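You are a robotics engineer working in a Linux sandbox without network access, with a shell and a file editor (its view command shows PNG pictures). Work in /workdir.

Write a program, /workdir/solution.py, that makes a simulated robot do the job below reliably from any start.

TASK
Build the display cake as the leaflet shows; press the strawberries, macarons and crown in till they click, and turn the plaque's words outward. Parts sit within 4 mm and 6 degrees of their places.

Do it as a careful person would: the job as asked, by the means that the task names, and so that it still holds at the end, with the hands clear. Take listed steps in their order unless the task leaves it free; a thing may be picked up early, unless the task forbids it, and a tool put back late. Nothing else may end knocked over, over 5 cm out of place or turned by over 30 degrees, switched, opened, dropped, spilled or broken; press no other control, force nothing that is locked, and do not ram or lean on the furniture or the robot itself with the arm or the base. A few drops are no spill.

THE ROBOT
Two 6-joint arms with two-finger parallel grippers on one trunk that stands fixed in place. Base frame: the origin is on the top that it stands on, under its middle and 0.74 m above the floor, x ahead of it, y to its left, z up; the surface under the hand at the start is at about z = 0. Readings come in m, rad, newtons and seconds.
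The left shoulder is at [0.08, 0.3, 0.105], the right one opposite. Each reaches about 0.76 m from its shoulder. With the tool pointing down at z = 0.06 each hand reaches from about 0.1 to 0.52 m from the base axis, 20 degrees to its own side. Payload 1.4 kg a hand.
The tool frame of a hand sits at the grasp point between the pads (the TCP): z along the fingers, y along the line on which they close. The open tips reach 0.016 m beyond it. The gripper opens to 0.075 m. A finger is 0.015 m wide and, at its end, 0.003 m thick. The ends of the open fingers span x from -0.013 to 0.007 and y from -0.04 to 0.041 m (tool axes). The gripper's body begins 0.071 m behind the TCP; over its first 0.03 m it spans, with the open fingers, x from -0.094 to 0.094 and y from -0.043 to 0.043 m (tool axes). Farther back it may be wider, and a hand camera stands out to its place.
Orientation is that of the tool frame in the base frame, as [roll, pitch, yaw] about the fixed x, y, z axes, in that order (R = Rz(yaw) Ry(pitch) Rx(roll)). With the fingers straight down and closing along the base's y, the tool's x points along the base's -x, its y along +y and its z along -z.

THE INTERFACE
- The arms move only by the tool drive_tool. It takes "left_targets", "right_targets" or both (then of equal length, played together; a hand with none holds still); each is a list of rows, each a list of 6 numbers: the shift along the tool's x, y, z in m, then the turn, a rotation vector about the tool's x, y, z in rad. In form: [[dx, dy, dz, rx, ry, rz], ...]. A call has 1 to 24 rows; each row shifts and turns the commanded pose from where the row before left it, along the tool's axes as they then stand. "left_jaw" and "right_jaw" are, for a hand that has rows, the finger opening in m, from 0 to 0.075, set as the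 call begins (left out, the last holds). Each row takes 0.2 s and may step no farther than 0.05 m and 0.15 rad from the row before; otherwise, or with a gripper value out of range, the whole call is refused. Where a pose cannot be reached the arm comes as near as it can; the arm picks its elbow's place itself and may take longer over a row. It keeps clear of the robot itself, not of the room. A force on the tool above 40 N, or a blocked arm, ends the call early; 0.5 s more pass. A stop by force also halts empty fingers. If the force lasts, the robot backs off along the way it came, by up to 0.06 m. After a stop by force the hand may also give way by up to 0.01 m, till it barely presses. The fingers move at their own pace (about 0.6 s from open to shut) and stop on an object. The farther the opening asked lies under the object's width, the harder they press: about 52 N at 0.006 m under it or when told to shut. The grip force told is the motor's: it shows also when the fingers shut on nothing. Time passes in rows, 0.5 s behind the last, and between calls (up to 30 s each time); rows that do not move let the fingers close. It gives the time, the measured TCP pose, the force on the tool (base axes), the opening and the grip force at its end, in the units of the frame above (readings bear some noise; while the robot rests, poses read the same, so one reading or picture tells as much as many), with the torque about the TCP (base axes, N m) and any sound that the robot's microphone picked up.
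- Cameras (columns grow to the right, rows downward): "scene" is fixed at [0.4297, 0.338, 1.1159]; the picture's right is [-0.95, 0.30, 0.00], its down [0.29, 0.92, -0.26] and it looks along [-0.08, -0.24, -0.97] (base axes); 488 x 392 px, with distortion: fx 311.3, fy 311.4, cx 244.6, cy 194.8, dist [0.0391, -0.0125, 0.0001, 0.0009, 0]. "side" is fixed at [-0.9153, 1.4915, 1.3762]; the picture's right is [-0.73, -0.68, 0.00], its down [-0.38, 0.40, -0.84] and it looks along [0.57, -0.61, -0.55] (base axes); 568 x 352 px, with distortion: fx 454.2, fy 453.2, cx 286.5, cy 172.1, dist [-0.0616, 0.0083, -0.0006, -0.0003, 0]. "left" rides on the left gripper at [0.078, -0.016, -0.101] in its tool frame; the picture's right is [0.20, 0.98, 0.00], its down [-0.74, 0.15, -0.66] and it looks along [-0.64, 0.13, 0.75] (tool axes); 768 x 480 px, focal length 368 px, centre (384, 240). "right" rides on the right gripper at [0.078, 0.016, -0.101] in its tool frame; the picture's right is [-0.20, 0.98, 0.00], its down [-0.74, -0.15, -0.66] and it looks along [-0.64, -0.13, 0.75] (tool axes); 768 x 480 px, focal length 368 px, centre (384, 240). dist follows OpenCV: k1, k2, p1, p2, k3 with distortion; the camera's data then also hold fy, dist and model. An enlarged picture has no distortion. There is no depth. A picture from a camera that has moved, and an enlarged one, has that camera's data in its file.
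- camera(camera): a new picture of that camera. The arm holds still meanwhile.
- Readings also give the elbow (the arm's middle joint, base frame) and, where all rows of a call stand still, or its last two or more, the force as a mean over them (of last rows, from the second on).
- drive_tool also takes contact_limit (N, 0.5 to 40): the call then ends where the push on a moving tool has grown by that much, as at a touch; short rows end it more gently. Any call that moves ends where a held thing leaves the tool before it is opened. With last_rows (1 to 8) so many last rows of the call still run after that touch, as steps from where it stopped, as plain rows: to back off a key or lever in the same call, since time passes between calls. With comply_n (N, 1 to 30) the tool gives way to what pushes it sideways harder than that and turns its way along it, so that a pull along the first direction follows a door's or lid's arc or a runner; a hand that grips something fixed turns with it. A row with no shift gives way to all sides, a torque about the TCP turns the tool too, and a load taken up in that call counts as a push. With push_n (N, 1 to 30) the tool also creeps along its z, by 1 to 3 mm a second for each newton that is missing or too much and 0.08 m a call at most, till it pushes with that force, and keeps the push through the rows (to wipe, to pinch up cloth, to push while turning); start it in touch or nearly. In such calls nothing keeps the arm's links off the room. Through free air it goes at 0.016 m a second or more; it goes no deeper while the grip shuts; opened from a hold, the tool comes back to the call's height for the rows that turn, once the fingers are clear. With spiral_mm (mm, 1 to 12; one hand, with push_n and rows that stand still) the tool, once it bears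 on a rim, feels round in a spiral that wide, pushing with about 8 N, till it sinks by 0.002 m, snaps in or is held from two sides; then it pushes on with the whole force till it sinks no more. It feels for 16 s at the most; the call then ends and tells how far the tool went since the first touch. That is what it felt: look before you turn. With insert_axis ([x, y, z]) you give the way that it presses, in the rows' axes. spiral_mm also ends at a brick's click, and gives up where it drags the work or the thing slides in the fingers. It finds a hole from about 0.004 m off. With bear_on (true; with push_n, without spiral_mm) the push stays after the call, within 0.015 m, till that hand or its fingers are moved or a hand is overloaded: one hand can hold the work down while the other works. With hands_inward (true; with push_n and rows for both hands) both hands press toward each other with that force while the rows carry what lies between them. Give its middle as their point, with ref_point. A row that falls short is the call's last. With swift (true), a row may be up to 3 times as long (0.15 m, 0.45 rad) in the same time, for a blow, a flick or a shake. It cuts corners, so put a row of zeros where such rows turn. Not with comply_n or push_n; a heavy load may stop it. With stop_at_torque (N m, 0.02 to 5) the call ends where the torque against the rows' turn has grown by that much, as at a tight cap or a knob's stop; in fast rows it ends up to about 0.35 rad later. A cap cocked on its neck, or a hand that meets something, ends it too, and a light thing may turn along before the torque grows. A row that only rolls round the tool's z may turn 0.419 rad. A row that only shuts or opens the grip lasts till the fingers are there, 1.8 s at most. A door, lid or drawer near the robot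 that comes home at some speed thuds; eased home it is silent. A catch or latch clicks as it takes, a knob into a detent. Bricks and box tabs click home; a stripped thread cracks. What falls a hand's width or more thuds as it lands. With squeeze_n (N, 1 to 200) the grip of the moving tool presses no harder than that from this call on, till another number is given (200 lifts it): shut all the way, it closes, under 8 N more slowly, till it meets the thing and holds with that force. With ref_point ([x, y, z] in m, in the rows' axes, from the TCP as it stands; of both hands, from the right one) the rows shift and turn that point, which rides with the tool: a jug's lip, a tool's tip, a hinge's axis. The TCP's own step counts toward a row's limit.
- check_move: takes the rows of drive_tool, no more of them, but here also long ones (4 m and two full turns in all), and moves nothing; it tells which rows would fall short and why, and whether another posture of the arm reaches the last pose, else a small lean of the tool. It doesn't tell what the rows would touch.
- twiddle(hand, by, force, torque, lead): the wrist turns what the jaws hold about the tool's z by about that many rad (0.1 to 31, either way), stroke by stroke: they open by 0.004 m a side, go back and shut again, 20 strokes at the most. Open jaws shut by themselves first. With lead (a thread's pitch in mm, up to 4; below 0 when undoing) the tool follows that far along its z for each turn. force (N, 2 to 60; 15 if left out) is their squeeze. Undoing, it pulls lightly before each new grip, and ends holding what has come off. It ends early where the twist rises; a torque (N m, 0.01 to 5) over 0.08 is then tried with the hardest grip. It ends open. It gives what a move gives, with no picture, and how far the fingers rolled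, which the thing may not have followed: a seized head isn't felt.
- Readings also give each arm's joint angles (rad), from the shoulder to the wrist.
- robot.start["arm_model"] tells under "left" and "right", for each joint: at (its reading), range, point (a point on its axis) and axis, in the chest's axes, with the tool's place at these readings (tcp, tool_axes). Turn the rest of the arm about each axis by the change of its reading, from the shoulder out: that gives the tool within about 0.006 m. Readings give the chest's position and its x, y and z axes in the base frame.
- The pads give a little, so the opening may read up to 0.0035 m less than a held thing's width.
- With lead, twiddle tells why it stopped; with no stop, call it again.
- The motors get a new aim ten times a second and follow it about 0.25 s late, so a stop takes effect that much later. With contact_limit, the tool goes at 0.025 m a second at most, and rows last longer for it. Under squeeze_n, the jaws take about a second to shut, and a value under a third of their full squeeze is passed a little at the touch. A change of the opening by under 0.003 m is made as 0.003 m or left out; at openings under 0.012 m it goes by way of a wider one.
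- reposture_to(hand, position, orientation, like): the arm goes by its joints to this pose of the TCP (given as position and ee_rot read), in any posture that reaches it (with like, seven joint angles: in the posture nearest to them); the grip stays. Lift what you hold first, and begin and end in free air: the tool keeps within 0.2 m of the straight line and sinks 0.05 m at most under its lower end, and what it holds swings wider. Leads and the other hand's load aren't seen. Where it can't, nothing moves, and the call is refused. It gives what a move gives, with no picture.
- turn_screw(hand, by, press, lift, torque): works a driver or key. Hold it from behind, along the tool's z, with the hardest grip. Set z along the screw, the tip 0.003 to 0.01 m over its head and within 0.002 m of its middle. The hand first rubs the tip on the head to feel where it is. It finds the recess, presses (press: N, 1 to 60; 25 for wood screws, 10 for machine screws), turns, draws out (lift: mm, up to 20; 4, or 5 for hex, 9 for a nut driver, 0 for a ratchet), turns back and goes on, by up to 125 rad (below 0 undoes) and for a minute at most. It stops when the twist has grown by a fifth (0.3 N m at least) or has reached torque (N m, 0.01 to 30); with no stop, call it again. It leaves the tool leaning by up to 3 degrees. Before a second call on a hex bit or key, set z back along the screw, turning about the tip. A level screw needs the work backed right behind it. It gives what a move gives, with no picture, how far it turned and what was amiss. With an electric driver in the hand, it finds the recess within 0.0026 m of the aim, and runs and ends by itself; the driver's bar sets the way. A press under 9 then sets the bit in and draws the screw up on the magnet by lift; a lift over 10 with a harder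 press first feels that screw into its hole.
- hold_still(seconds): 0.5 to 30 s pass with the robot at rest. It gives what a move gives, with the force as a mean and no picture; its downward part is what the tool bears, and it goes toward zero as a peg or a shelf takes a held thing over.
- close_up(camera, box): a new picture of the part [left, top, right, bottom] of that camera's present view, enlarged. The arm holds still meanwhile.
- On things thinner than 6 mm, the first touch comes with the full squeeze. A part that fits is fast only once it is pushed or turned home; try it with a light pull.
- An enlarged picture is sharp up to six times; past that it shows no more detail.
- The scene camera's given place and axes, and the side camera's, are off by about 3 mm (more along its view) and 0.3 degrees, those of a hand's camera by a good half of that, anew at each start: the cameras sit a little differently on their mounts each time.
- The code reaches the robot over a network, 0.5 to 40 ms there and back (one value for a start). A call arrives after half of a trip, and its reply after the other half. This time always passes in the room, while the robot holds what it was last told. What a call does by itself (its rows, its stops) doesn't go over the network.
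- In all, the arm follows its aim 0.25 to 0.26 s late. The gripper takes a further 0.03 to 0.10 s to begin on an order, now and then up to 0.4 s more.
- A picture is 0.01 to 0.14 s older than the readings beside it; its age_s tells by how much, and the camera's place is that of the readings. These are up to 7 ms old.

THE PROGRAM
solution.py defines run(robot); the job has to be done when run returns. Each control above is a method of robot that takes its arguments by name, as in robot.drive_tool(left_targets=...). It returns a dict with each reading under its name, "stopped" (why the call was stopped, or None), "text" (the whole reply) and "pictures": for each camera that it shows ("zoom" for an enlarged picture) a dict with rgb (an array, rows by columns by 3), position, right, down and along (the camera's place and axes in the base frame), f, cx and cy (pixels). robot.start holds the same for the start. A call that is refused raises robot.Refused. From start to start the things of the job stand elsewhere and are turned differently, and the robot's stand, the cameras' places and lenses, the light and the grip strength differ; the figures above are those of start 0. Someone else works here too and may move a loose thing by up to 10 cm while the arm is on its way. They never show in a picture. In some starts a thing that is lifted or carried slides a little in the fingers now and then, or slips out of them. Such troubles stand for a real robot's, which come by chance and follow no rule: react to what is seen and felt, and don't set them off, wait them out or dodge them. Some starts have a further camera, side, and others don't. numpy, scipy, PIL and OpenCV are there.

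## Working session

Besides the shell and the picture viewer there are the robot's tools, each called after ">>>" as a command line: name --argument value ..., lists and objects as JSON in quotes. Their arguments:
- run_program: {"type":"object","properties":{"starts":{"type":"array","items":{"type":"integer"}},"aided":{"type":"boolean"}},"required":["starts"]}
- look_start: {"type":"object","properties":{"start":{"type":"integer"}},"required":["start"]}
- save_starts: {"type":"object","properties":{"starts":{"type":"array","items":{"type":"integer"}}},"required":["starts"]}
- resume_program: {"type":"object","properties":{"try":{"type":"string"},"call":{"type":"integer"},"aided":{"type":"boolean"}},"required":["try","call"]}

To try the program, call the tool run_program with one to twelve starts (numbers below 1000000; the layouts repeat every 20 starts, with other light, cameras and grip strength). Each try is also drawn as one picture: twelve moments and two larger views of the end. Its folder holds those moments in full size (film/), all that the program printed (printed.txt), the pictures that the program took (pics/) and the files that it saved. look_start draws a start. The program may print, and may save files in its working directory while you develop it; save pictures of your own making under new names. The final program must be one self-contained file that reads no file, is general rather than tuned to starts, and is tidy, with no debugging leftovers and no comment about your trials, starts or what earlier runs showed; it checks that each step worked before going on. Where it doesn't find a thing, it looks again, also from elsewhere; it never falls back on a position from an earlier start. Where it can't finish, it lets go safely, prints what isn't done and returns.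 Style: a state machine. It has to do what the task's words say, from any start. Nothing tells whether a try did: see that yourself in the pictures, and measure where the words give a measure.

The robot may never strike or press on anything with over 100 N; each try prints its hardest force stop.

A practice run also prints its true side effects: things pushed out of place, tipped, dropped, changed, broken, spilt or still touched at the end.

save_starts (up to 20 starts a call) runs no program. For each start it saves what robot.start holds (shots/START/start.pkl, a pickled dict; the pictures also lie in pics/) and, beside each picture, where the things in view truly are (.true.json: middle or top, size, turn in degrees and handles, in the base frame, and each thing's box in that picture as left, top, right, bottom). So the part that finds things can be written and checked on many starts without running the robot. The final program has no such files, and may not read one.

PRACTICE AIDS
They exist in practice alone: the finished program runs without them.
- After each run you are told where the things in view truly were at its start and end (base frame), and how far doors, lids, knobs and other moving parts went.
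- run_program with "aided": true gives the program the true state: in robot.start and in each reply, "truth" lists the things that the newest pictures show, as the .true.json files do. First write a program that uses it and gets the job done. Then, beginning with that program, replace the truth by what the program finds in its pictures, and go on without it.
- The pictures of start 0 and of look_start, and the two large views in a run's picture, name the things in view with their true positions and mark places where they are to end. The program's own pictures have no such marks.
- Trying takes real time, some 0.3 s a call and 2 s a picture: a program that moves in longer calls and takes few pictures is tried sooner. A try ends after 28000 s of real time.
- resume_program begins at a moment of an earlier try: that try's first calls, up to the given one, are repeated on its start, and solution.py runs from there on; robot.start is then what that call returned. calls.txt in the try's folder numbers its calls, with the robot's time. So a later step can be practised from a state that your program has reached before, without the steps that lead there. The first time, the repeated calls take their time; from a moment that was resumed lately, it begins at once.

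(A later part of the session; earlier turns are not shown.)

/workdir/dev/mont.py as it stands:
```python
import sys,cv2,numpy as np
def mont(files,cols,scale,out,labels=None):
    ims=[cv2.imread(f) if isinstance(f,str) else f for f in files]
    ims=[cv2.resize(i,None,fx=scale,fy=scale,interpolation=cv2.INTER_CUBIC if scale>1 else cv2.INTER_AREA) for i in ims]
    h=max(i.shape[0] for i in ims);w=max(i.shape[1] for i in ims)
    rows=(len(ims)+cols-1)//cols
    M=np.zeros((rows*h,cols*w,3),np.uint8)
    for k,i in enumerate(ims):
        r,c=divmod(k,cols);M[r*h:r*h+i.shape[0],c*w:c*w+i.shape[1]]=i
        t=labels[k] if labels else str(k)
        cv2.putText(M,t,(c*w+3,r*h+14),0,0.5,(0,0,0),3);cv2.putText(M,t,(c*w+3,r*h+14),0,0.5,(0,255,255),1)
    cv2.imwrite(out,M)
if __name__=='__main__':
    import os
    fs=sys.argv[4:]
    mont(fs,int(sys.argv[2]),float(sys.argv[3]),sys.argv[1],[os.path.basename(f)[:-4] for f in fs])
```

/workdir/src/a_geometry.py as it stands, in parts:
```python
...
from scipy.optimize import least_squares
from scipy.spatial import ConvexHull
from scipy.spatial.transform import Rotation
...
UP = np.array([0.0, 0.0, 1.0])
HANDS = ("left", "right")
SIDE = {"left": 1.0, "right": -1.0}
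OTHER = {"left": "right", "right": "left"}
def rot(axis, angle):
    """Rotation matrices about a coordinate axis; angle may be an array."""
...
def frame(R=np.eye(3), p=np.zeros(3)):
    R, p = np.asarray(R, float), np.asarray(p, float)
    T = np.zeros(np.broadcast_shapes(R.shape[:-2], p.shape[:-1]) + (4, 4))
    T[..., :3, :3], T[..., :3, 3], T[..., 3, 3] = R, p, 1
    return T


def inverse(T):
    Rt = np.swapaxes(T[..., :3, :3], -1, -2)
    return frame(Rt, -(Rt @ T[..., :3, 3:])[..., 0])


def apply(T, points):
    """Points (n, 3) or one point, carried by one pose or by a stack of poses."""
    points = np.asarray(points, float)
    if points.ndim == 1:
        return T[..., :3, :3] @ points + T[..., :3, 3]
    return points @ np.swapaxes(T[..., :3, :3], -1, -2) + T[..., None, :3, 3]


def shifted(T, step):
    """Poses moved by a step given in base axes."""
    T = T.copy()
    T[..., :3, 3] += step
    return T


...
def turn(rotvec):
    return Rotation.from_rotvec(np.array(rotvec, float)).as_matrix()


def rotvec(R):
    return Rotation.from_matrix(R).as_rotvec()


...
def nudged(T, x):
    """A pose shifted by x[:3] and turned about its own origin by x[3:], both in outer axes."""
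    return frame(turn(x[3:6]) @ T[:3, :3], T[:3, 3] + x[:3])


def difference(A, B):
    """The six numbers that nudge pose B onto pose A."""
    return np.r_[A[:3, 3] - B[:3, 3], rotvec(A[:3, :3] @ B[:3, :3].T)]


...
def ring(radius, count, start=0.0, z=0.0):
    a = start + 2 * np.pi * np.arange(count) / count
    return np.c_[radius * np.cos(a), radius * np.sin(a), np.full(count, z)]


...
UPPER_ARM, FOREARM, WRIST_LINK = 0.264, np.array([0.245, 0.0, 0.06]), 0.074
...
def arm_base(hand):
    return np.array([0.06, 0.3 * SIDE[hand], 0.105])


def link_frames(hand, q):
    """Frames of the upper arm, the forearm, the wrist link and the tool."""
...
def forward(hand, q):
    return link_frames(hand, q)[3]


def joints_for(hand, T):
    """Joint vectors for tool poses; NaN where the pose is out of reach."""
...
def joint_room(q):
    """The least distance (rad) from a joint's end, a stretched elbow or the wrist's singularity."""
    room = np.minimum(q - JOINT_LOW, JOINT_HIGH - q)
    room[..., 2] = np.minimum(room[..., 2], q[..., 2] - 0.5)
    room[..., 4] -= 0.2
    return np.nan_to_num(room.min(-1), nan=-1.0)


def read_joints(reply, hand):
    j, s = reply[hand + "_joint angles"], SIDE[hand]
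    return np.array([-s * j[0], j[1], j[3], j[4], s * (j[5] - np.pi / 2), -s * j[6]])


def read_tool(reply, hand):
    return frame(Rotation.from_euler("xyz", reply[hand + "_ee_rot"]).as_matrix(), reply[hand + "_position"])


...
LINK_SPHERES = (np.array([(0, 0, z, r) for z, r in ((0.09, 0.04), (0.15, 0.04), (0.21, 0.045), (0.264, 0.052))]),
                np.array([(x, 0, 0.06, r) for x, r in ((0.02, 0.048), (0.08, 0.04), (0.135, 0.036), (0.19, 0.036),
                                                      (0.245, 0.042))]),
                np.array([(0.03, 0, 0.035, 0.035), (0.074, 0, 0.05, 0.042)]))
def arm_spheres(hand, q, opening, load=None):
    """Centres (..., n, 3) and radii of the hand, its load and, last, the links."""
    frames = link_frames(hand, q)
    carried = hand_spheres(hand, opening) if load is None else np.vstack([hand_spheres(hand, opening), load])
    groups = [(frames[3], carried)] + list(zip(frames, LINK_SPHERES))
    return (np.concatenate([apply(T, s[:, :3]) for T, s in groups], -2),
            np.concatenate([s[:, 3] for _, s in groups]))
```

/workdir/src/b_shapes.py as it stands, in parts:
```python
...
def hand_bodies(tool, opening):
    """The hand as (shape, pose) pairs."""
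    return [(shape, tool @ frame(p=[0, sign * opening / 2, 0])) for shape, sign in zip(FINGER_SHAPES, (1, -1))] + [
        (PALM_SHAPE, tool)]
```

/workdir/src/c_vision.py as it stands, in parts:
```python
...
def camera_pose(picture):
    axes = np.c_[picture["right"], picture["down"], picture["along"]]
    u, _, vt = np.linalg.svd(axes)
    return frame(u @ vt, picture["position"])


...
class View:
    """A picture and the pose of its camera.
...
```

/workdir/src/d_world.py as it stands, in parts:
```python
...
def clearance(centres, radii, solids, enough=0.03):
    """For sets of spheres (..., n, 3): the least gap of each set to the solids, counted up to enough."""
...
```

View /workdir/view/a.png

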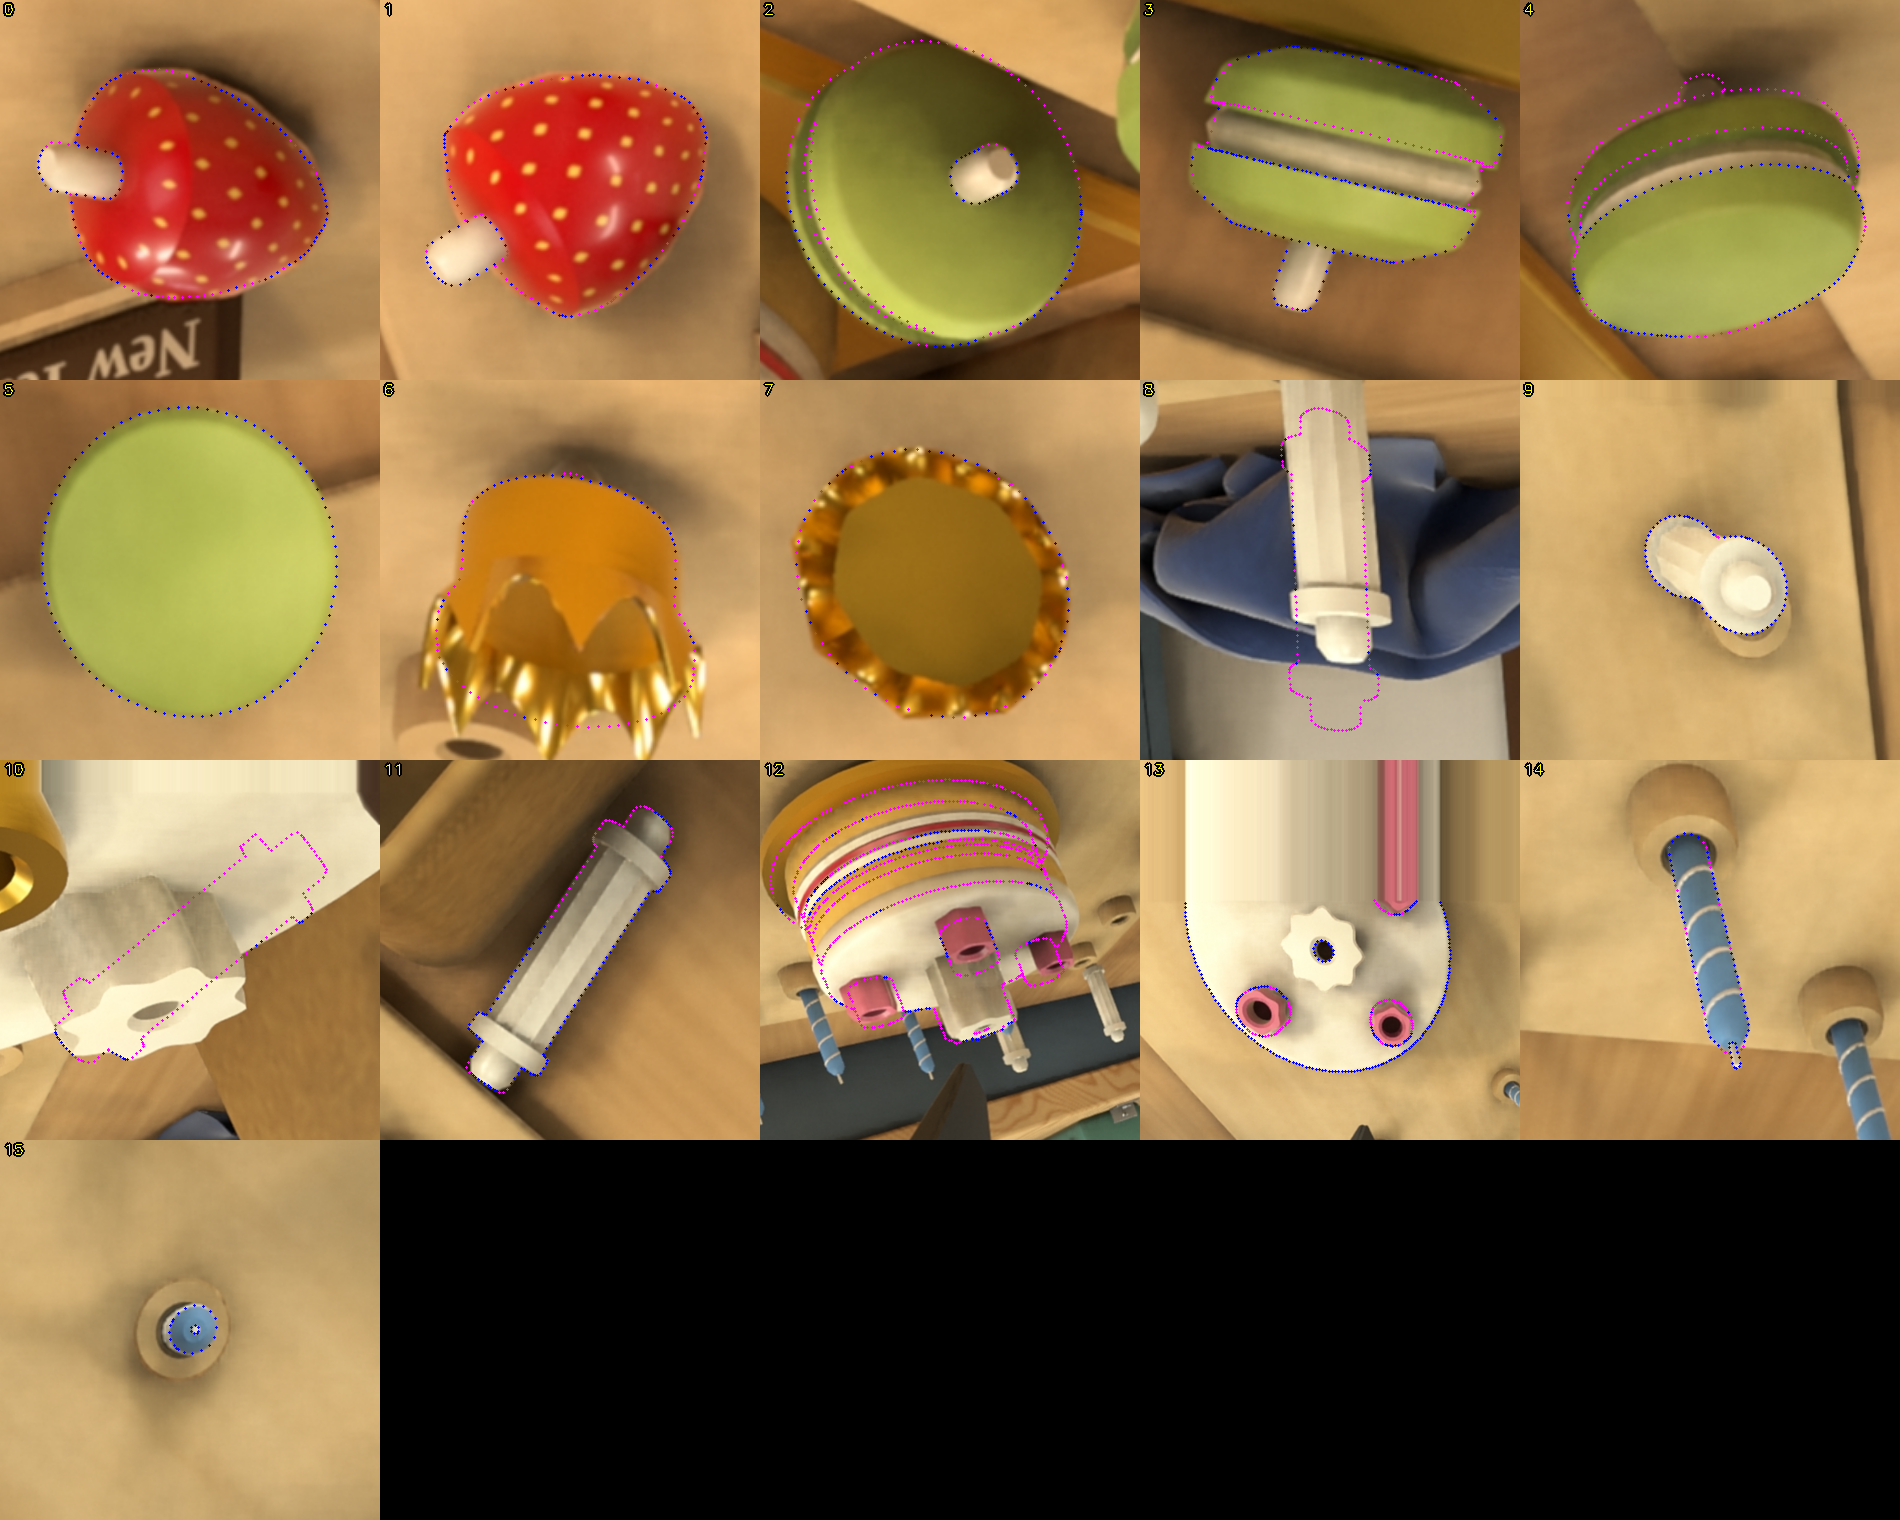

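```bash
cd /workdir; cat > src/e_arms.py <<'EOF'


# ---------------------------------------------------------------- the arms

FULL_OPENING = 0.075
COMPLIANCE = np.array([0, 0.8, 1.6, 5.0, 21.0, 15.0]) / 1000  # rad per N m, between a motor and its link
BACKLASH = np.array([2.4, 0.5, 0.2, 0.4, 0.5, 1.5]) / 1000
FRICTION = np.array([5.5, 7.5, 10.0, 7.5, 7.5, 7.0]) / 1000  # rad by which a moving joint trails its command
LINK_MASSES = ((0, (0, 0, 0.13), 1.2, 1), (1, (0.12, 0, 0.05), 1.0, 2), (2, (0.04, 0, 0.03), 0.45, 3),
               (3, (-0.04, 0, -0.12), 0.9, 5))  # link, centre, kg, last joint that carries it
ERROR_SPREAD = np.array([0.03, 0.012, 0.012, 0.06, 0.045, 0.045] + [0.015, 0.01, 0.003] + [0.002] * 3 + [0.003] * 3)


class Trouble(Exception):
    """A step that didn't work."""


def gravity_torques(hand, q):
    frames = link_frames(hand, q)
    upper, fore, wrist, tool = frames
    centre = apply(wrist, [WRIST_LINK, 0, 0])
    axes = np.stack([0 * centre, upper[..., :3, 1], fore[..., :3, 1], wrist[..., :3, 1], wrist[..., :3, 2], tool[..., :3, 2]], -2)
    points = np.stack([centre, upper[..., :3, 3], fore[..., :3, 3], wrist[..., :3, 3], centre, centre], -2)
    torques = np.zeros(np.shape(q))
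    for link, middle, mass, last in LINK_MASSES:
        lever = apply(frames[link], middle)[..., None, :] - points
        torques += np.sum(axes * np.cross(lever, -9.81 * mass * UP), -1) * (np.arange(6) <= last)
    return torques


def rows_between(poses):
    steps = inverse(poses[:-1]) @ poses[1:]
    return np.c_[steps[:, :3, 3], rotvec(steps[:, :3, :3])]


class Arm:
    """One arm: its readings, the errors of those readings, and what it holds.

    errors: six joint offsets, a shift of the base, and a shift and a turn of the camera on its mount.
    Joint vectors are those of the links (reading plus error) unless they are named read or command.
    """

    def __init__(self, hand, start):
        self.hand, self.errors, self.sightings = hand, np.zeros(15), []
        self.read_mount = inverse(read_tool(start, hand)) @ camera_pose(start["pictures"][hand])
        self.read = self.command = read_joints(start, hand)
        self.lead, self.heading = np.zeros(6), np.zeros(6)
        self.jaw, self.width, self.force = FULL_OPENING, FULL_OPENING, np.zeros(3)
        self.white, self.part, self.hold = None, None, None
        self.update(start)

    def update(self, reply):
        read = joints_for(self.hand, read_tool(reply, self.hand))
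        coarse = read_joints(reply, self.hand)
        self.read = read if np.all(np.abs(read - coarse) < 0.02) else coarse
        self.width, self.force = reply[self.hand + "_grip_width"], np.array(reply[self.hand + "_force"])

    def bent(self, read, heading):
        return read + COMPLIANCE * gravity_torques(self.hand, read) - BACKLASH * heading

    @property
    def q(self):
        return self.bent(self.read, self.heading) + self.errors[:6]

    @property
    def tool(self):
        return self.tool_at(self.q)

    @property
    def mount(self):
        return nudged(self.read_mount, self.errors[9:])

    @property
    def camera(self):
        return self.tool @ self.mount

    def tool_at(self, q):
        return shifted(forward(self.hand, q), self.errors[6:9])

    def joints(self, tool):
        return joints_for(self.hand, shifted(tool, -self.errors[6:9]))

    def room(self, q):
        """How far (rad) joint vectors are from the limits, and from bringing the wrist over the base's axis."""
        wrist = apply(link_frames(self.hand, np.nan_to_num(q))[2], [WRIST_LINK, 0, 0]) - arm_base(self.hand)
        radius = wrist[..., 0] * np.cos(q[..., 0]) + wrist[..., 1] * np.sin(q[..., 0])
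        return np.fmin(joint_room(q - self.errors[:6]), 4 * (radius - 0.04))

    def spheres(self, q, opening, load=None):
        centres, radii = arm_spheres(self.hand, q, opening, load)
        return centres + self.errors[6:9], radii

    def load(self):
        return None if self.part is None else part_spheres(self.part.kind, self.hold)

    def calibrate(self):
        """Fit the errors to the sightings: (joints without offsets, camera pose as seen, weights of that pose)."""
        bent = np.array([sighting[0] for sighting in self.sightings])

        def residuals(errors):
            cameras = shifted(forward(self.hand, bent + errors[:6]), errors[6:9]) @ nudged(self.read_mount, errors[9:])
            misses = [weights @ difference(camera @ seen, truth) for camera, (_, seen, truth, weights) in zip(cameras, self.sightings)]
            return np.concatenate(misses + [errors / ERROR_SPREAD])

        result = least_squares(residuals, self.errors, loss="soft_l1", f_scale=2.0, x_scale=ERROR_SPREAD)
        self.errors = result.x
        return np.sqrt(np.mean(result.fun[:-15].reshape(-1, 6) ** 2, 1))

    def commands(self, path):
        """The commanded joints that take the links along a path from where they are, against friction and sag."""
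        q, commands = self.q, [self.command]
        sag = self.bent(path, 0) - path - (self.bent(q, 0) - q)
        heading, lead, last = self.heading, self.lead, q
        for goal, bend in zip(path, sag):
            moves = np.abs(goal - last) > 0.0012
            heading = np.where(moves, np.sign(goal - last), heading)
            lead, last = np.where(moves, heading * FRICTION, lead), np.where(moves, goal, last)
            commands.append(self.command + goal - q - bend + lead - self.lead + BACKLASH * (heading - self.heading))
        return np.array(commands), heading, lead


def part_spheres(kind, pose):
    """Spheres (x, y, z, radius) that fill a part, carried by a pose."""
    if kind is PLAQUE:
        spheres = [(0, y, z, 0.0035) for y in np.linspace(-0.025, 0.025, 6) for z in (0.003, 0.02, 0.037)]
    else:
        spheres = []
        for radius, low, high in kind.drums:
            r = min(radius, (high - low) / 2)
            for z in np.linspace(low + r, high - r, int(np.ceil((high - low) / (1.6 * r)))):
                count = int(np.clip(3 * (radius - r) / r, 6, 16))
                spheres += [(*p, r) for p in (ring(radius - r, count, z=z) if radius > r + 0.001 else [(0, 0, z)])]
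    spheres = np.array(spheres)
    return np.c_[apply(pose, spheres[:, :3]), spheres[:, 3]]


class Body:
    """The robot: moves both arms and takes pictures."""

    def __init__(self, robot):
        self.robot = robot
        self.arms = {hand: Arm(hand, robot.start) for hand in HANDS}
        self.reply = robot.start

    def other(self, arm):
        return self.arms[OTHER[arm.hand]]

    def note(self, reply):
        self.reply = reply
        for arm in self.arms.values():
            arm.update(reply)
        return reply

    def follow(self, paths, jaw=None, **options):
        """Move arms along paths of joint vectors, one row for each. Returns why it was stopped, or None."""
        plans = {arm: arm.commands(np.asarray(path)) for arm, path in paths.items()}
        count = max(len(path) for path in paths.values())
        for first in range(0, count, 24):
            last, arguments = min(first + 24, count), dict(options)
            for arm, (commands, _, _) in plans.items():
                chunk = commands[np.minimum(np.arange(first, last + 1), len(commands) - 1)]
                arguments[arm.hand + "_targets"] = rows_between(forward(arm.hand, chunk)).tolist()
                if jaw is not None and first == 0:
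                    arguments[arm.hand + "_jaw"] = arm.jaw = float(np.clip(jaw, 0, FULL_OPENING))
            stopped = self.note(self.robot.drive_tool(**arguments))["stopped"]
            if stopped:
                break
        for arm, (commands, heading, lead) in plans.items():
            arm.command, arm.heading, arm.lead = commands[-1], heading, lead
            if stopped:
                arm.command, arm.lead = arm.read, np.zeros(6)
        return stopped

    def rows(self, arm, corners, step):
        """Joint vectors along straight joint moves through the corners, eased at each, at most step (m) apart."""
        rows, start = [], arm.q
        for corner in corners:
            fine = rows_between(arm.tool_at(np.linspace(start, corner, 21)))
            length = 20 * max(np.linalg.norm(fine[:, :3], axis=1).max(), np.linalg.norm(fine[:, 3:], axis=1).max() / 3)
            strides = np.ones(1)
            while length * strides.max() / strides.sum() > step:
                ramp = np.arange(1, len(strides) + 2)
                strides = np.minimum(np.minimum(ramp, 0.8 * ramp[::-1]), 2.4)
            rows += list(start + np.outer(np.cumsum(strides) / strides.sum(), corner - start))
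            start = corner
        return np.array(rows)

    def travel(self, routes, jaw=None):
        """Move arms through free air, each along its list of corners."""
        stopped = self.follow({arm: self.rows(arm, corners, 0.038) for arm, corners in routes.items()}, jaw)
        if stopped:
            raise Trouble("stopped on the way: " + stopped)

    def line(self, arm, goal, step=0.012, jaw=None, **options):
        """Move a tool straight to a pose, gently at the end."""
        start = arm.tool
        change = difference(goal, start)
        count = int(max(np.linalg.norm(change[:3]), np.linalg.norm(change[3:]) / 6) / step) + 1
        shares = np.r_[np.arange(1, count) / count, 1 - 0.25 / count, 1] if count > 1 else [1.0]
        path = arm.joints(np.array([nudged(start, change * share) for share in shares]))
        if np.any(arm.room(path) < -0.03):
            raise Trouble("a straight move is out of reach")
        return self.follow({arm: path}, jaw, **options)

    def settle(self, arm, goal, tolerance=0.0008, tries=3):
        """Nudge a tool until it is at a pose. Returns the distance that is left."""
        for _ in range(tries):
            if np.linalg.norm(arm.tool[:3, 3] - goal[:3, 3]) < tolerance:
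                break
            self.line(arm, goal, 0.006)
        return np.linalg.norm(arm.tool[:3, 3] - goal[:3, 3])

    def grip(self, arm, opening, **options):
        """Set the jaws while the arm holds still."""
        arm.jaw = float(np.clip(opening, 0, FULL_OPENING))
        return self.note(self.robot.drive_tool(**{arm.hand + "_targets": [[0.0] * 6], arm.hand + "_jaw": arm.jaw}, **options))

    def picture(self, camera, pose=None, points=None):
        """A new picture; with the camera's pose and some points, an enlarged one that shows these points."""
        if points is None:
            return self.robot.camera(camera=camera)["pictures"][camera]
        whole = self.robot.start["pictures"][camera]
        size = np.array(whole["rgb"].shape[1::-1])
        local = apply(inverse(pose), points)
        pixels = local[:, :2] / np.maximum(local[:, 2:], 0.02) * whole["f"] + [whole["cx"], whole["cy"]]
        low, high = np.clip(pixels.min(0), 0, size), np.clip(pixels.max(0), 0, size)
        half = size / 2 * np.clip(((high - low) / size).max(), 1 / 6, 0.98)
        middle = np.clip((low + high) / 2, half, size - half)
        box = [int(k) for k in np.r_[middle - half, middle + half]]
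        return self.robot.close_up(camera=camera, box=box)["pictures"]["zoom"]

    def hand_view(self, arm, points=None):
        picture = self.picture(arm.hand, arm.camera, points)
        pose = arm.camera @ inverse(arm.read_mount) @ inverse(forward(arm.hand, arm.read)) @ camera_pose(picture)
        return View(picture, pose, arm.white, hand_bodies(arm.tool, arm.width))
EOF
cat > src/f_planning.py <<'EOF'


# ---------------------------------------------------------------- planning

JOINT_COST = np.array([0.45, 0.45, 0.4, 0.28, 0.2, 0.14])
LINKS = sum(len(spheres) for spheres in LINK_SPHERES)


def sphere_gaps(centres, radii, other_centres, other_radii):
    """For sets of spheres (..., n, 3): the least gap of each set to one other set."""
    points = centres.reshape(-1, 3)
    r = np.broadcast_to(radii, centres.shape[:-1]).ravel()
    reach = (other_radii.max() + 0.04 + r)[:, None]
    near = np.nonzero(np.all((points > other_centres.min(0) - reach) & (points < other_centres.max(0) + reach), 1))[0]
    gaps = np.full(len(points), 0.04)
    for batch in np.array_split(near, len(near) // 20000 + 1):
        if len(batch):
            gaps[batch] = (cdist(points[batch], other_centres) - other_radii).min(1) - r[batch]
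    return gaps.reshape(centres.shape[:-1]).min(-1)


class Space:
    """The free space of one arm, with a given opening and load, among solids and beside the other arm."""

    def __init__(self, arm, solids, opening, load=None, other=None):
        self.arm, self.solids, self.opening, self.load = arm, solids, opening, load
        self.other = other and other.spheres(other.q, other.width, other.load())

    def gaps(self, q, enough=0.03):
        """The clearance at joint vectors; negative too where they are out of reach. The links keep 1 cm more."""
        q = np.asarray(q)
        gaps, valid = np.full(q.shape[:-1], -1.0), self.arm.room(q) > 0
        if valid.any():
            centres, radii = self.arm.spheres(q[valid], self.opening, self.load)
            padded = radii + 0.01 * (np.arange(len(radii)) >= len(radii) - LINKS)
            gap = clearance(centres, padded, self.solids, enough)
            shoulder = np.broadcast_to(arm_base(self.arm.hand), (len(centres), 1, 3))
            trunk = np.concatenate([centres[:, -LINKS:3 - LINKS], shoulder], 1)
            own = np.linalg.norm(centres[:, :-LINKS, None] - trunk[:, None], axis=-1) - radii[:-LINKS, None] - 0.052
            gap = np.minimum(gap, own.min((1, 2)))
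            gaps[valid] = gap if self.other is None else np.minimum(gap, sphere_gaps(centres, padded, *self.other))
        return gaps

    def route(self, start, goal, margin=0.018):
        """Corners of a joint path that keeps a margin, except near ends that don't; None where none is found."""
        ends = np.array([start, goal])
        end_gaps, end_points = np.minimum(self.gaps(ends, margin + 0.01), margin), self.arm.tool_at(ends)[:, :3, 3]
        end_room = np.minimum(self.arm.room(ends), 0.02)

        def free(q):
            away = np.linalg.norm(self.arm.tool_at(q)[:, None, :3, 3] - end_points, axis=-1)
            needed = np.minimum((end_gaps - 0.002 + 0.2 * away).min(1), margin)
            return (self.gaps(q, margin + 0.01) >= needed) & (self.arm.room(q) >= end_room.min() - 0.005)

        def passable(a, b):
            return free(np.linspace(a, b, int(np.abs((b - a) * JOINT_COST).sum() / 0.018) + 3)[1:-1]).all()

        if passable(start, goal):
            return [goal]
        rng = np.random.default_rng(0)
        raised = np.concatenate([self.arm.joints(shifted(self.arm.tool_at(ends), UP * z)) for z in (0.03, 0.06, 0.1, 0.15)])
        for count in (150, 500):
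            along = start + rng.choice([0, 0, 0.3, 0.5, 0.7, 1, 1], (count, 1)) * (goal - start)
            scatter = rng.normal(size=(count, 6)) * rng.uniform(0.02, 0.16, (count, 1)) / JOINT_COST
            nodes = np.vstack([raised[np.isfinite(raised).all(1)], along + scatter - [0, 0.1, 0.1, 0, 0, 0]])
            nodes = np.vstack([ends, nodes[free(nodes)]])
            lengths, checked = cdist(nodes * JOINT_COST, nodes * JOINT_COST) ** 1.15 + 0.05, set()
            lengths[0, 1] = lengths[1, 0] = 0
            for _ in range(count):
                before = dijkstra(lengths, indices=1, return_predecessors=True)[1]
                if before[0] < 0:
                    break
                chain = [0]
                while chain[-1] != 1:
                    chain.append(before[chain[-1]])
                for i, j in zip(chain, chain[1:]):
                    if (i, j) not in checked and not passable(nodes[i], nodes[j]):
                        lengths[i, j] = lengths[j, i] = 0
                        break
                    checked.add((i, j))
                else:
                    return list(nodes[chain[1:]])
        return None


def viewpoints(arm, point, distances, count=3000):
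    """Joint vectors, within reach, from which the hand's camera sees a point just above the fingertips."""
    rng = np.random.default_rng(1)
    R = rot(2, rng.uniform(0, 2 * np.pi, count)) @ rot(1, rng.uniform(2.1, 3.1, count)) @ rot(2, rng.uniform(0, 2 * np.pi, count))
    cameras = frame(R @ rot(0, -0.3), point - R[:, :, 2] * rng.uniform(*distances, (count, 1)))
    q = arm.joints(cameras @ inverse(arm.mount))
    return q[arm.room(q) > 0.15]
EOF
sed -i 's/^from scipy.spatial import ConvexHull/from scipy.sparse.csgraph import dijkstra\nfrom scipy.spatial import ConvexHull\nfrom scipy.spatial.distance import cdist/' src/a_geometry.py
cat > dev/t26.py <<'EOF'
exec(open('dev/lib.py').read())
A=pickle.load(open('dev/armdata.pkl','rb'))
for (s,h),D in A.items():
    st=pickle.load(open(f'shots/{s}/start.pkl','rb'))
    q=np.array([d['q'] for d in D]);cmd=np.array([d['cmd'] for d in D]);hd=np.sign(cmd-np.vstack([[0,-0.3,1.7,0.9,0,0],cmd[:-1]]))
    out=[]
    for K in (3,4,5,6,8,30):
        arm=Arm(h,st);arm.read_mount=D[0]['mount'];ch=[0]
        while len(ch)<K: ch.append(cdist(q,q[ch]).min(1).argmax())
        for i in ch:
            d=D[i];L=np.linalg.cholesky(np.linalg.inv(np.linalg.inv(d['info']+np.eye(6))*4+np.diag([0.0005]*3+[0.002]*3)**2)).T
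            Rw=d['P'][:3,:3]@d['C'][:3,:3].T
            arm.sightings.append((arm.bent(q[i],hd[i]),inverse(d['cam'])@d['P'],d['C'],L))
        r=arm.calibrate()
        if K==30: ref=arm
        out.append(arm)
    rng=np.random.default_rng(0)
    T=frame(rot(2,rng.uniform(-3,3,400))@rot(1,np.pi-rng.uniform(0,0.7,400))@rot(2,rng.uniform(-3,3,400)),np.c_[rng.uniform(0.15,0.5,400),rng.uniform(0.15,0.55,400)*SIDE[h],np.full(400,0.03)])
    Q=ref.joints(T);Q=Q[ref.room(Q)>0.1]-ref.errors[:6];msg=''
    for a in out:
        E=np.array([difference(a.tool_at(a.bent(q[i],hd[i])+a.errors[:6])@a.mount@inverse(D[i]['cam'])@D[i]['P'],D[i]['C']) for i in range(30)])
        far=np.linalg.norm(a.tool_at(Q+a.errors[:6])[:,:3,3]-ref.tool_at(Q+ref.errors[:6])[:,:3,3],axis=1)
        msg+=' | %.1f %.2f far %.1f'%(np.median(np.linalg.norm(E[:,:3],axis=1))*1000,np.degrees(np.median(np.linalg.norm(E[:,3:],axis=1))),far.mean()*1000)
    print(s,h,msg,r.max().round(1))
EOF
python3 dev/t26.py
```

```text
0 left  | 1.4 0.43 far 1.7 | 1.4 0.45 far 1.0 | 1.4 0.48 far 0.6 | 1.5 0.44 far 0.5 | 1.1 0.47 far 0.2 | 0.9 0.42 far 0.0 1.0
0 right  | 2.5 0.63 far 3.5 | 2.2 0.57 far 4.2 | 2.2 0.58 far 4.1 | 1.7 0.62 far 1.9 | 1.5 0.59 far 1.8 | 1.1 0.64 far 0.0 1.4
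4 left  | 1.2 0.18 far 1.4 | 0.9 0.20 far 1.2 | 0.8 0.19 far 1.1 | 0.7 0.19 far 1.1 | 0.7 0.20 far 1.0 | 0.7 0.21 far 0.0 0.8
4 right  | 2.4 0.65 far 3.6 | 2.8 0.68 far 3.8 | 2.0 0.63 far 2.1 | 1.6 0.70 far 1.7 | 1.4 0.69 far 1.0 | 1.2 0.61 far 0.0 2.2
8 left  | 3.0 0.77 far 3.5 | 2.9 0.71 far 3.9 | 1.9 0.73 far 2.2 | 1.8 0.70 far 1.6 | 1.9 0.66 far 0.7 | 1.7 0.65 far 0.0 2.3
8 right  | 2.0 0.50 far 2.2 | 1.9 0.55 far 2.3 | 1.7 0.49 far 2.4 | 2.0 0.46 far 2.1 | 1.7 0.46 far 1.8 | 1.2 0.37 far 0.0 4.6
```

```bash
cd /workdir; cat > dev/t27.py <<'EOF'
exec(open('dev/lib.py').read())
A=pickle.load(open('dev/armdata.pkl','rb'))
for (s,h),D in A.items():
    q=np.array([d['q'] for d in D]);cmd=np.array([d['cmd'] for d in D]);hd=np.sign(cmd-np.vstack([[0,-0.3,1.7,0.9,0,0],cmd[:-1]]))
    tau=gravity_torques(h,q);obs=[inverse(d['cam'])@d['P'] for d in D];C=D[0]['C']
    L=[np.linalg.cholesky(np.linalg.inv(np.linalg.inv(d['info']+np.eye(6))*4+np.diag([0.0005]*3+[0.002]*3)**2)).T for d in D]
    for name,sp in (('base',[1e-6]*2+[1e-6]*3+[1e-6]*3),('tilt',[0.01]*2+[1e-6]*6),('toolrot',[1e-6]*2+[0.05]*3+[1e-6]*3),('toolshift',[1e-6]*5+[0.015]*3),('all',[0.01]*2+[0.05]*3+[0.015]*3)):
        S=np.r_[ERROR_SPREAD,sp]
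        def errs(x):
            B=frame(turn([x[15],x[16],0]),x[6:9])
            T=B@forward(h,q+COMPLIANCE*tau-BACKLASH*hd+x[:6])@frame(turn(x[17:20]),x[20:23])@nudged(D[0]['mount'],x[9:15])
            return np.array([difference(t@o,C) for t,o in zip(T,obs)])
        r=least_squares(lambda x:np.r_[np.concatenate([l@e for l,e in zip(L,errs(x))]),x/S],np.zeros(23),loss='soft_l1',f_scale=2,x_scale=S)
        E=errs(r.x)
        print(s,h,f'{name:9s} cost {r.cost:.0f} %.1f %.2f'%(np.median(np.linalg.norm(E[:,:3],axis=1))*1000,np.degrees(np.median(np.linalg.norm(E[:,3:],axis=1)))),' '.join('%.0f'%a+(' |' if i in(5,8,14,16,19) else '') for i,a in enumerate(r.x*1000)))
EOF
python3 dev/t27.py
```

```text
0 left base      cost 38 0.9 0.42 -3 -7 -3 30 21 37 | 6 -3 0 | 0 -1 1 -1 -3 0 | 0 -0 | -0 -0 0 | 0 -0 0
0 left tilt      cost 17 0.5 0.16 -4 4 -3 29 21 33 | 8 -3 -1 | -0 -1 0 -0 -3 0 | -1 -15 | -0 -0 0 | -0 -0 0
0 left toolrot   cost 37 0.9 0.40 -3 -7 -3 30 21 14 | 6 -3 0 | -0 -0 1 0 0 0 | 0 -0 | -1 -3 23 | -0 -0 0
0 left toolshift cost 38 0.9 0.42 -3 -7 -3 30 21 37 | 6 -3 0 | 0 -0 0 -1 -3 0 | 0 -0 | -0 -0 0 | 0 -1 1
0 left all       cost 16 0.6 0.17 -4 5 -3 29 21 15 | 8 -3 -1 | -0 -0 0 0 -0 0 | -1 -15 | -0 -4 19 | -0 -0 0
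0 right base      cost 71 1.1 0.64 -5 -4 -4 -83 16 37 | -20 -3 2 | -2 1 2 1 -1 -0 | -0 -0 | 0 -0 0 | -0 0 0
0 right tilt      cost 36 0.6 0.21 -4 -4 -5 -84 16 42 | -19 -4 -1 | -2 0 2 -1 -1 -0 | -11 -8 | -0 -0 0 | -0 0 0
0 right toolrot   cost 71 1.1 0.64 -5 -4 -4 -83 16 31 | -20 -3 2 | -2 1 2 -0 -0 -0 | -0 -0 | 1 -1 5 | -0 0 0
0 right toolshift cost 70 1.1 0.63 -5 -4 -4 -83 16 36 | -20 -3 2 | -0 0 0 1 -1 0 | -0 -0 | 0 -0 0 | -2 1 2
0 right all       cost 35 0.6 0.21 -4 -4 -5 -84 16 19 | -20 -4 -1 | -0 0 0 -0 -0 0 | -11 -8 | -1 -2 23 | -2 1 2
4 left base      cost 25 0.7 0.21 -0 -7 -12 -59 0 6 | -16 1 1 | -3 -1 2 -0 -1 0 | 0 -0 | -0 -0 0 | -0 -0 0
4 left tilt      cost 23 0.6 0.17 -1 -9 -12 -59 0 6 | -16 1 0 | -3 -0 2 0 -1 0 | 3 1 | -0 -0 0 | -0 -0 0
4 left toolrot   cost 25 0.7 0.22 -0 -7 -12 -60 0 -0 | -16 1 1 | -3 -0 2 0 -0 0 | 0 -0 | -0 -1 7 | -0 -0 0
4 left toolshift cost 24 0.7 0.21 -0 -7 -12 -59 0 7 | -16 1 1 | -0 -0 0 -0 -1 0 | 0 -0 | -0 -0 0 | -3 -1 2
4 left all       cost 22 0.6 0.17 -1 -9 -12 -59 0 3 | -16 1 0 | -0 -0 0 0 -0 0 | 3 1 | 0 -2 3 | -3 -0 2
4 right base      cost 79 1.2 0.61 -24 6 -11 62 53 -22 | 10 -0 -2 | -2 2 3 1 0 -1 | -0 -0 | 0 0 -0 | -0 0 0
4 right tilt      cost 30 0.7 0.21 -23 9 -11 61 57 -15 | 12 -2 -5 | -1 2 3 -1 -1 -1 | -10 -15 | -0 -0 -0 | -0 0 0
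4 right toolrot   cost 78 1.2 0.60 -24 6 -11 62 53 5 | 10 -0 -2 | -2 1 3 -0 0 -0 | -0 -0 | 2 0 -28 | -0 0 0
4 right toolshift cost 77 1.2 0.60 -24 6 -11 62 53 -23 | 10 -0 -2 | -0 0 0 1 0 -0 | -0 -0 | 0 0 -0 | -2 3 3
4 right all       cost 28 0.7 0.21 -23 9 -11 61 57 -7 | 12 -2 -5 | -0 0 0 -0 0 -0 | -10 -15 | -1 -1 -9 | -1 2 3
8 left base      cost 114 1.7 0.65 -3 -6 -7 -8 33 20 | -4 -5 0 | -1 -1 1 4 1 1 | 0 -0 | 0 0 0 | -0 -0 0
8 left tilt      cost 92 1.5 0.45 -2 1 -6 -10 33 17 | -3 -5 -2 | -1 -1 1 5 1 0 | -0 -14 | 0 0 0 | -0 -0 0
8 left toolrot   cost 113 1.7 0.66 -3 -5 -7 -8 33 -2 | -4 -5 0 | -1 -1 1 0 -0 0 | 0 -0 | 5 2 22 | -0 -0 0
8 left toolshift cost 114 1.8 0.65 -3 -6 -7 -8 33 20 | -4 -4 0 | -0 -0 0 4 1 0 | 0 -0 | 0 0 0 | -1 -2 1
8 left all       cost 90 1.5 0.45 -2 1 -6 -10 33 8 | -3 -5 -2 | -0 -0 0 0 0 0 | -0 -14 | 5 1 10 | -1 -1 1
8 right base      cost 115 1.2 0.37 8 -6 -2 -75 -28 -49 | -17 4 5 | 0 1 1 -6 -4 -1 | 0 -0 | -0 -0 -0 | 0 0 0
8 right tilt      cost 112 1.1 0.35 8 -0 -2 -76 -28 -49 | -17 5 5 | -0 1 1 -6 -4 -1 | 3 -6 | -0 -0 -0 | -0 0 0
8 right toolrot   cost 112 1.2 0.36 8 -6 -2 -75 -28 -16 | -17 4 5 | -0 0 1 -0 0 -0 | 0 -0 | -6 -5 -34 | -0 0 0
8 right toolshift cost 115 1.2 0.37 8 -6 -2 -75 -28 -50 | -17 4 5 | 0 0 0 -5 -4 -0 | 0 -0 | -0 -0 -0 | 0 2 2
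8 right all       cost 109 1.1 0.33 8 -0 -2 -76 -28 -22 | -17 5 5 | -0 0 0 -0 -0 -0 | 3 -6 | -7 -4 -28 | -0 1 1
```

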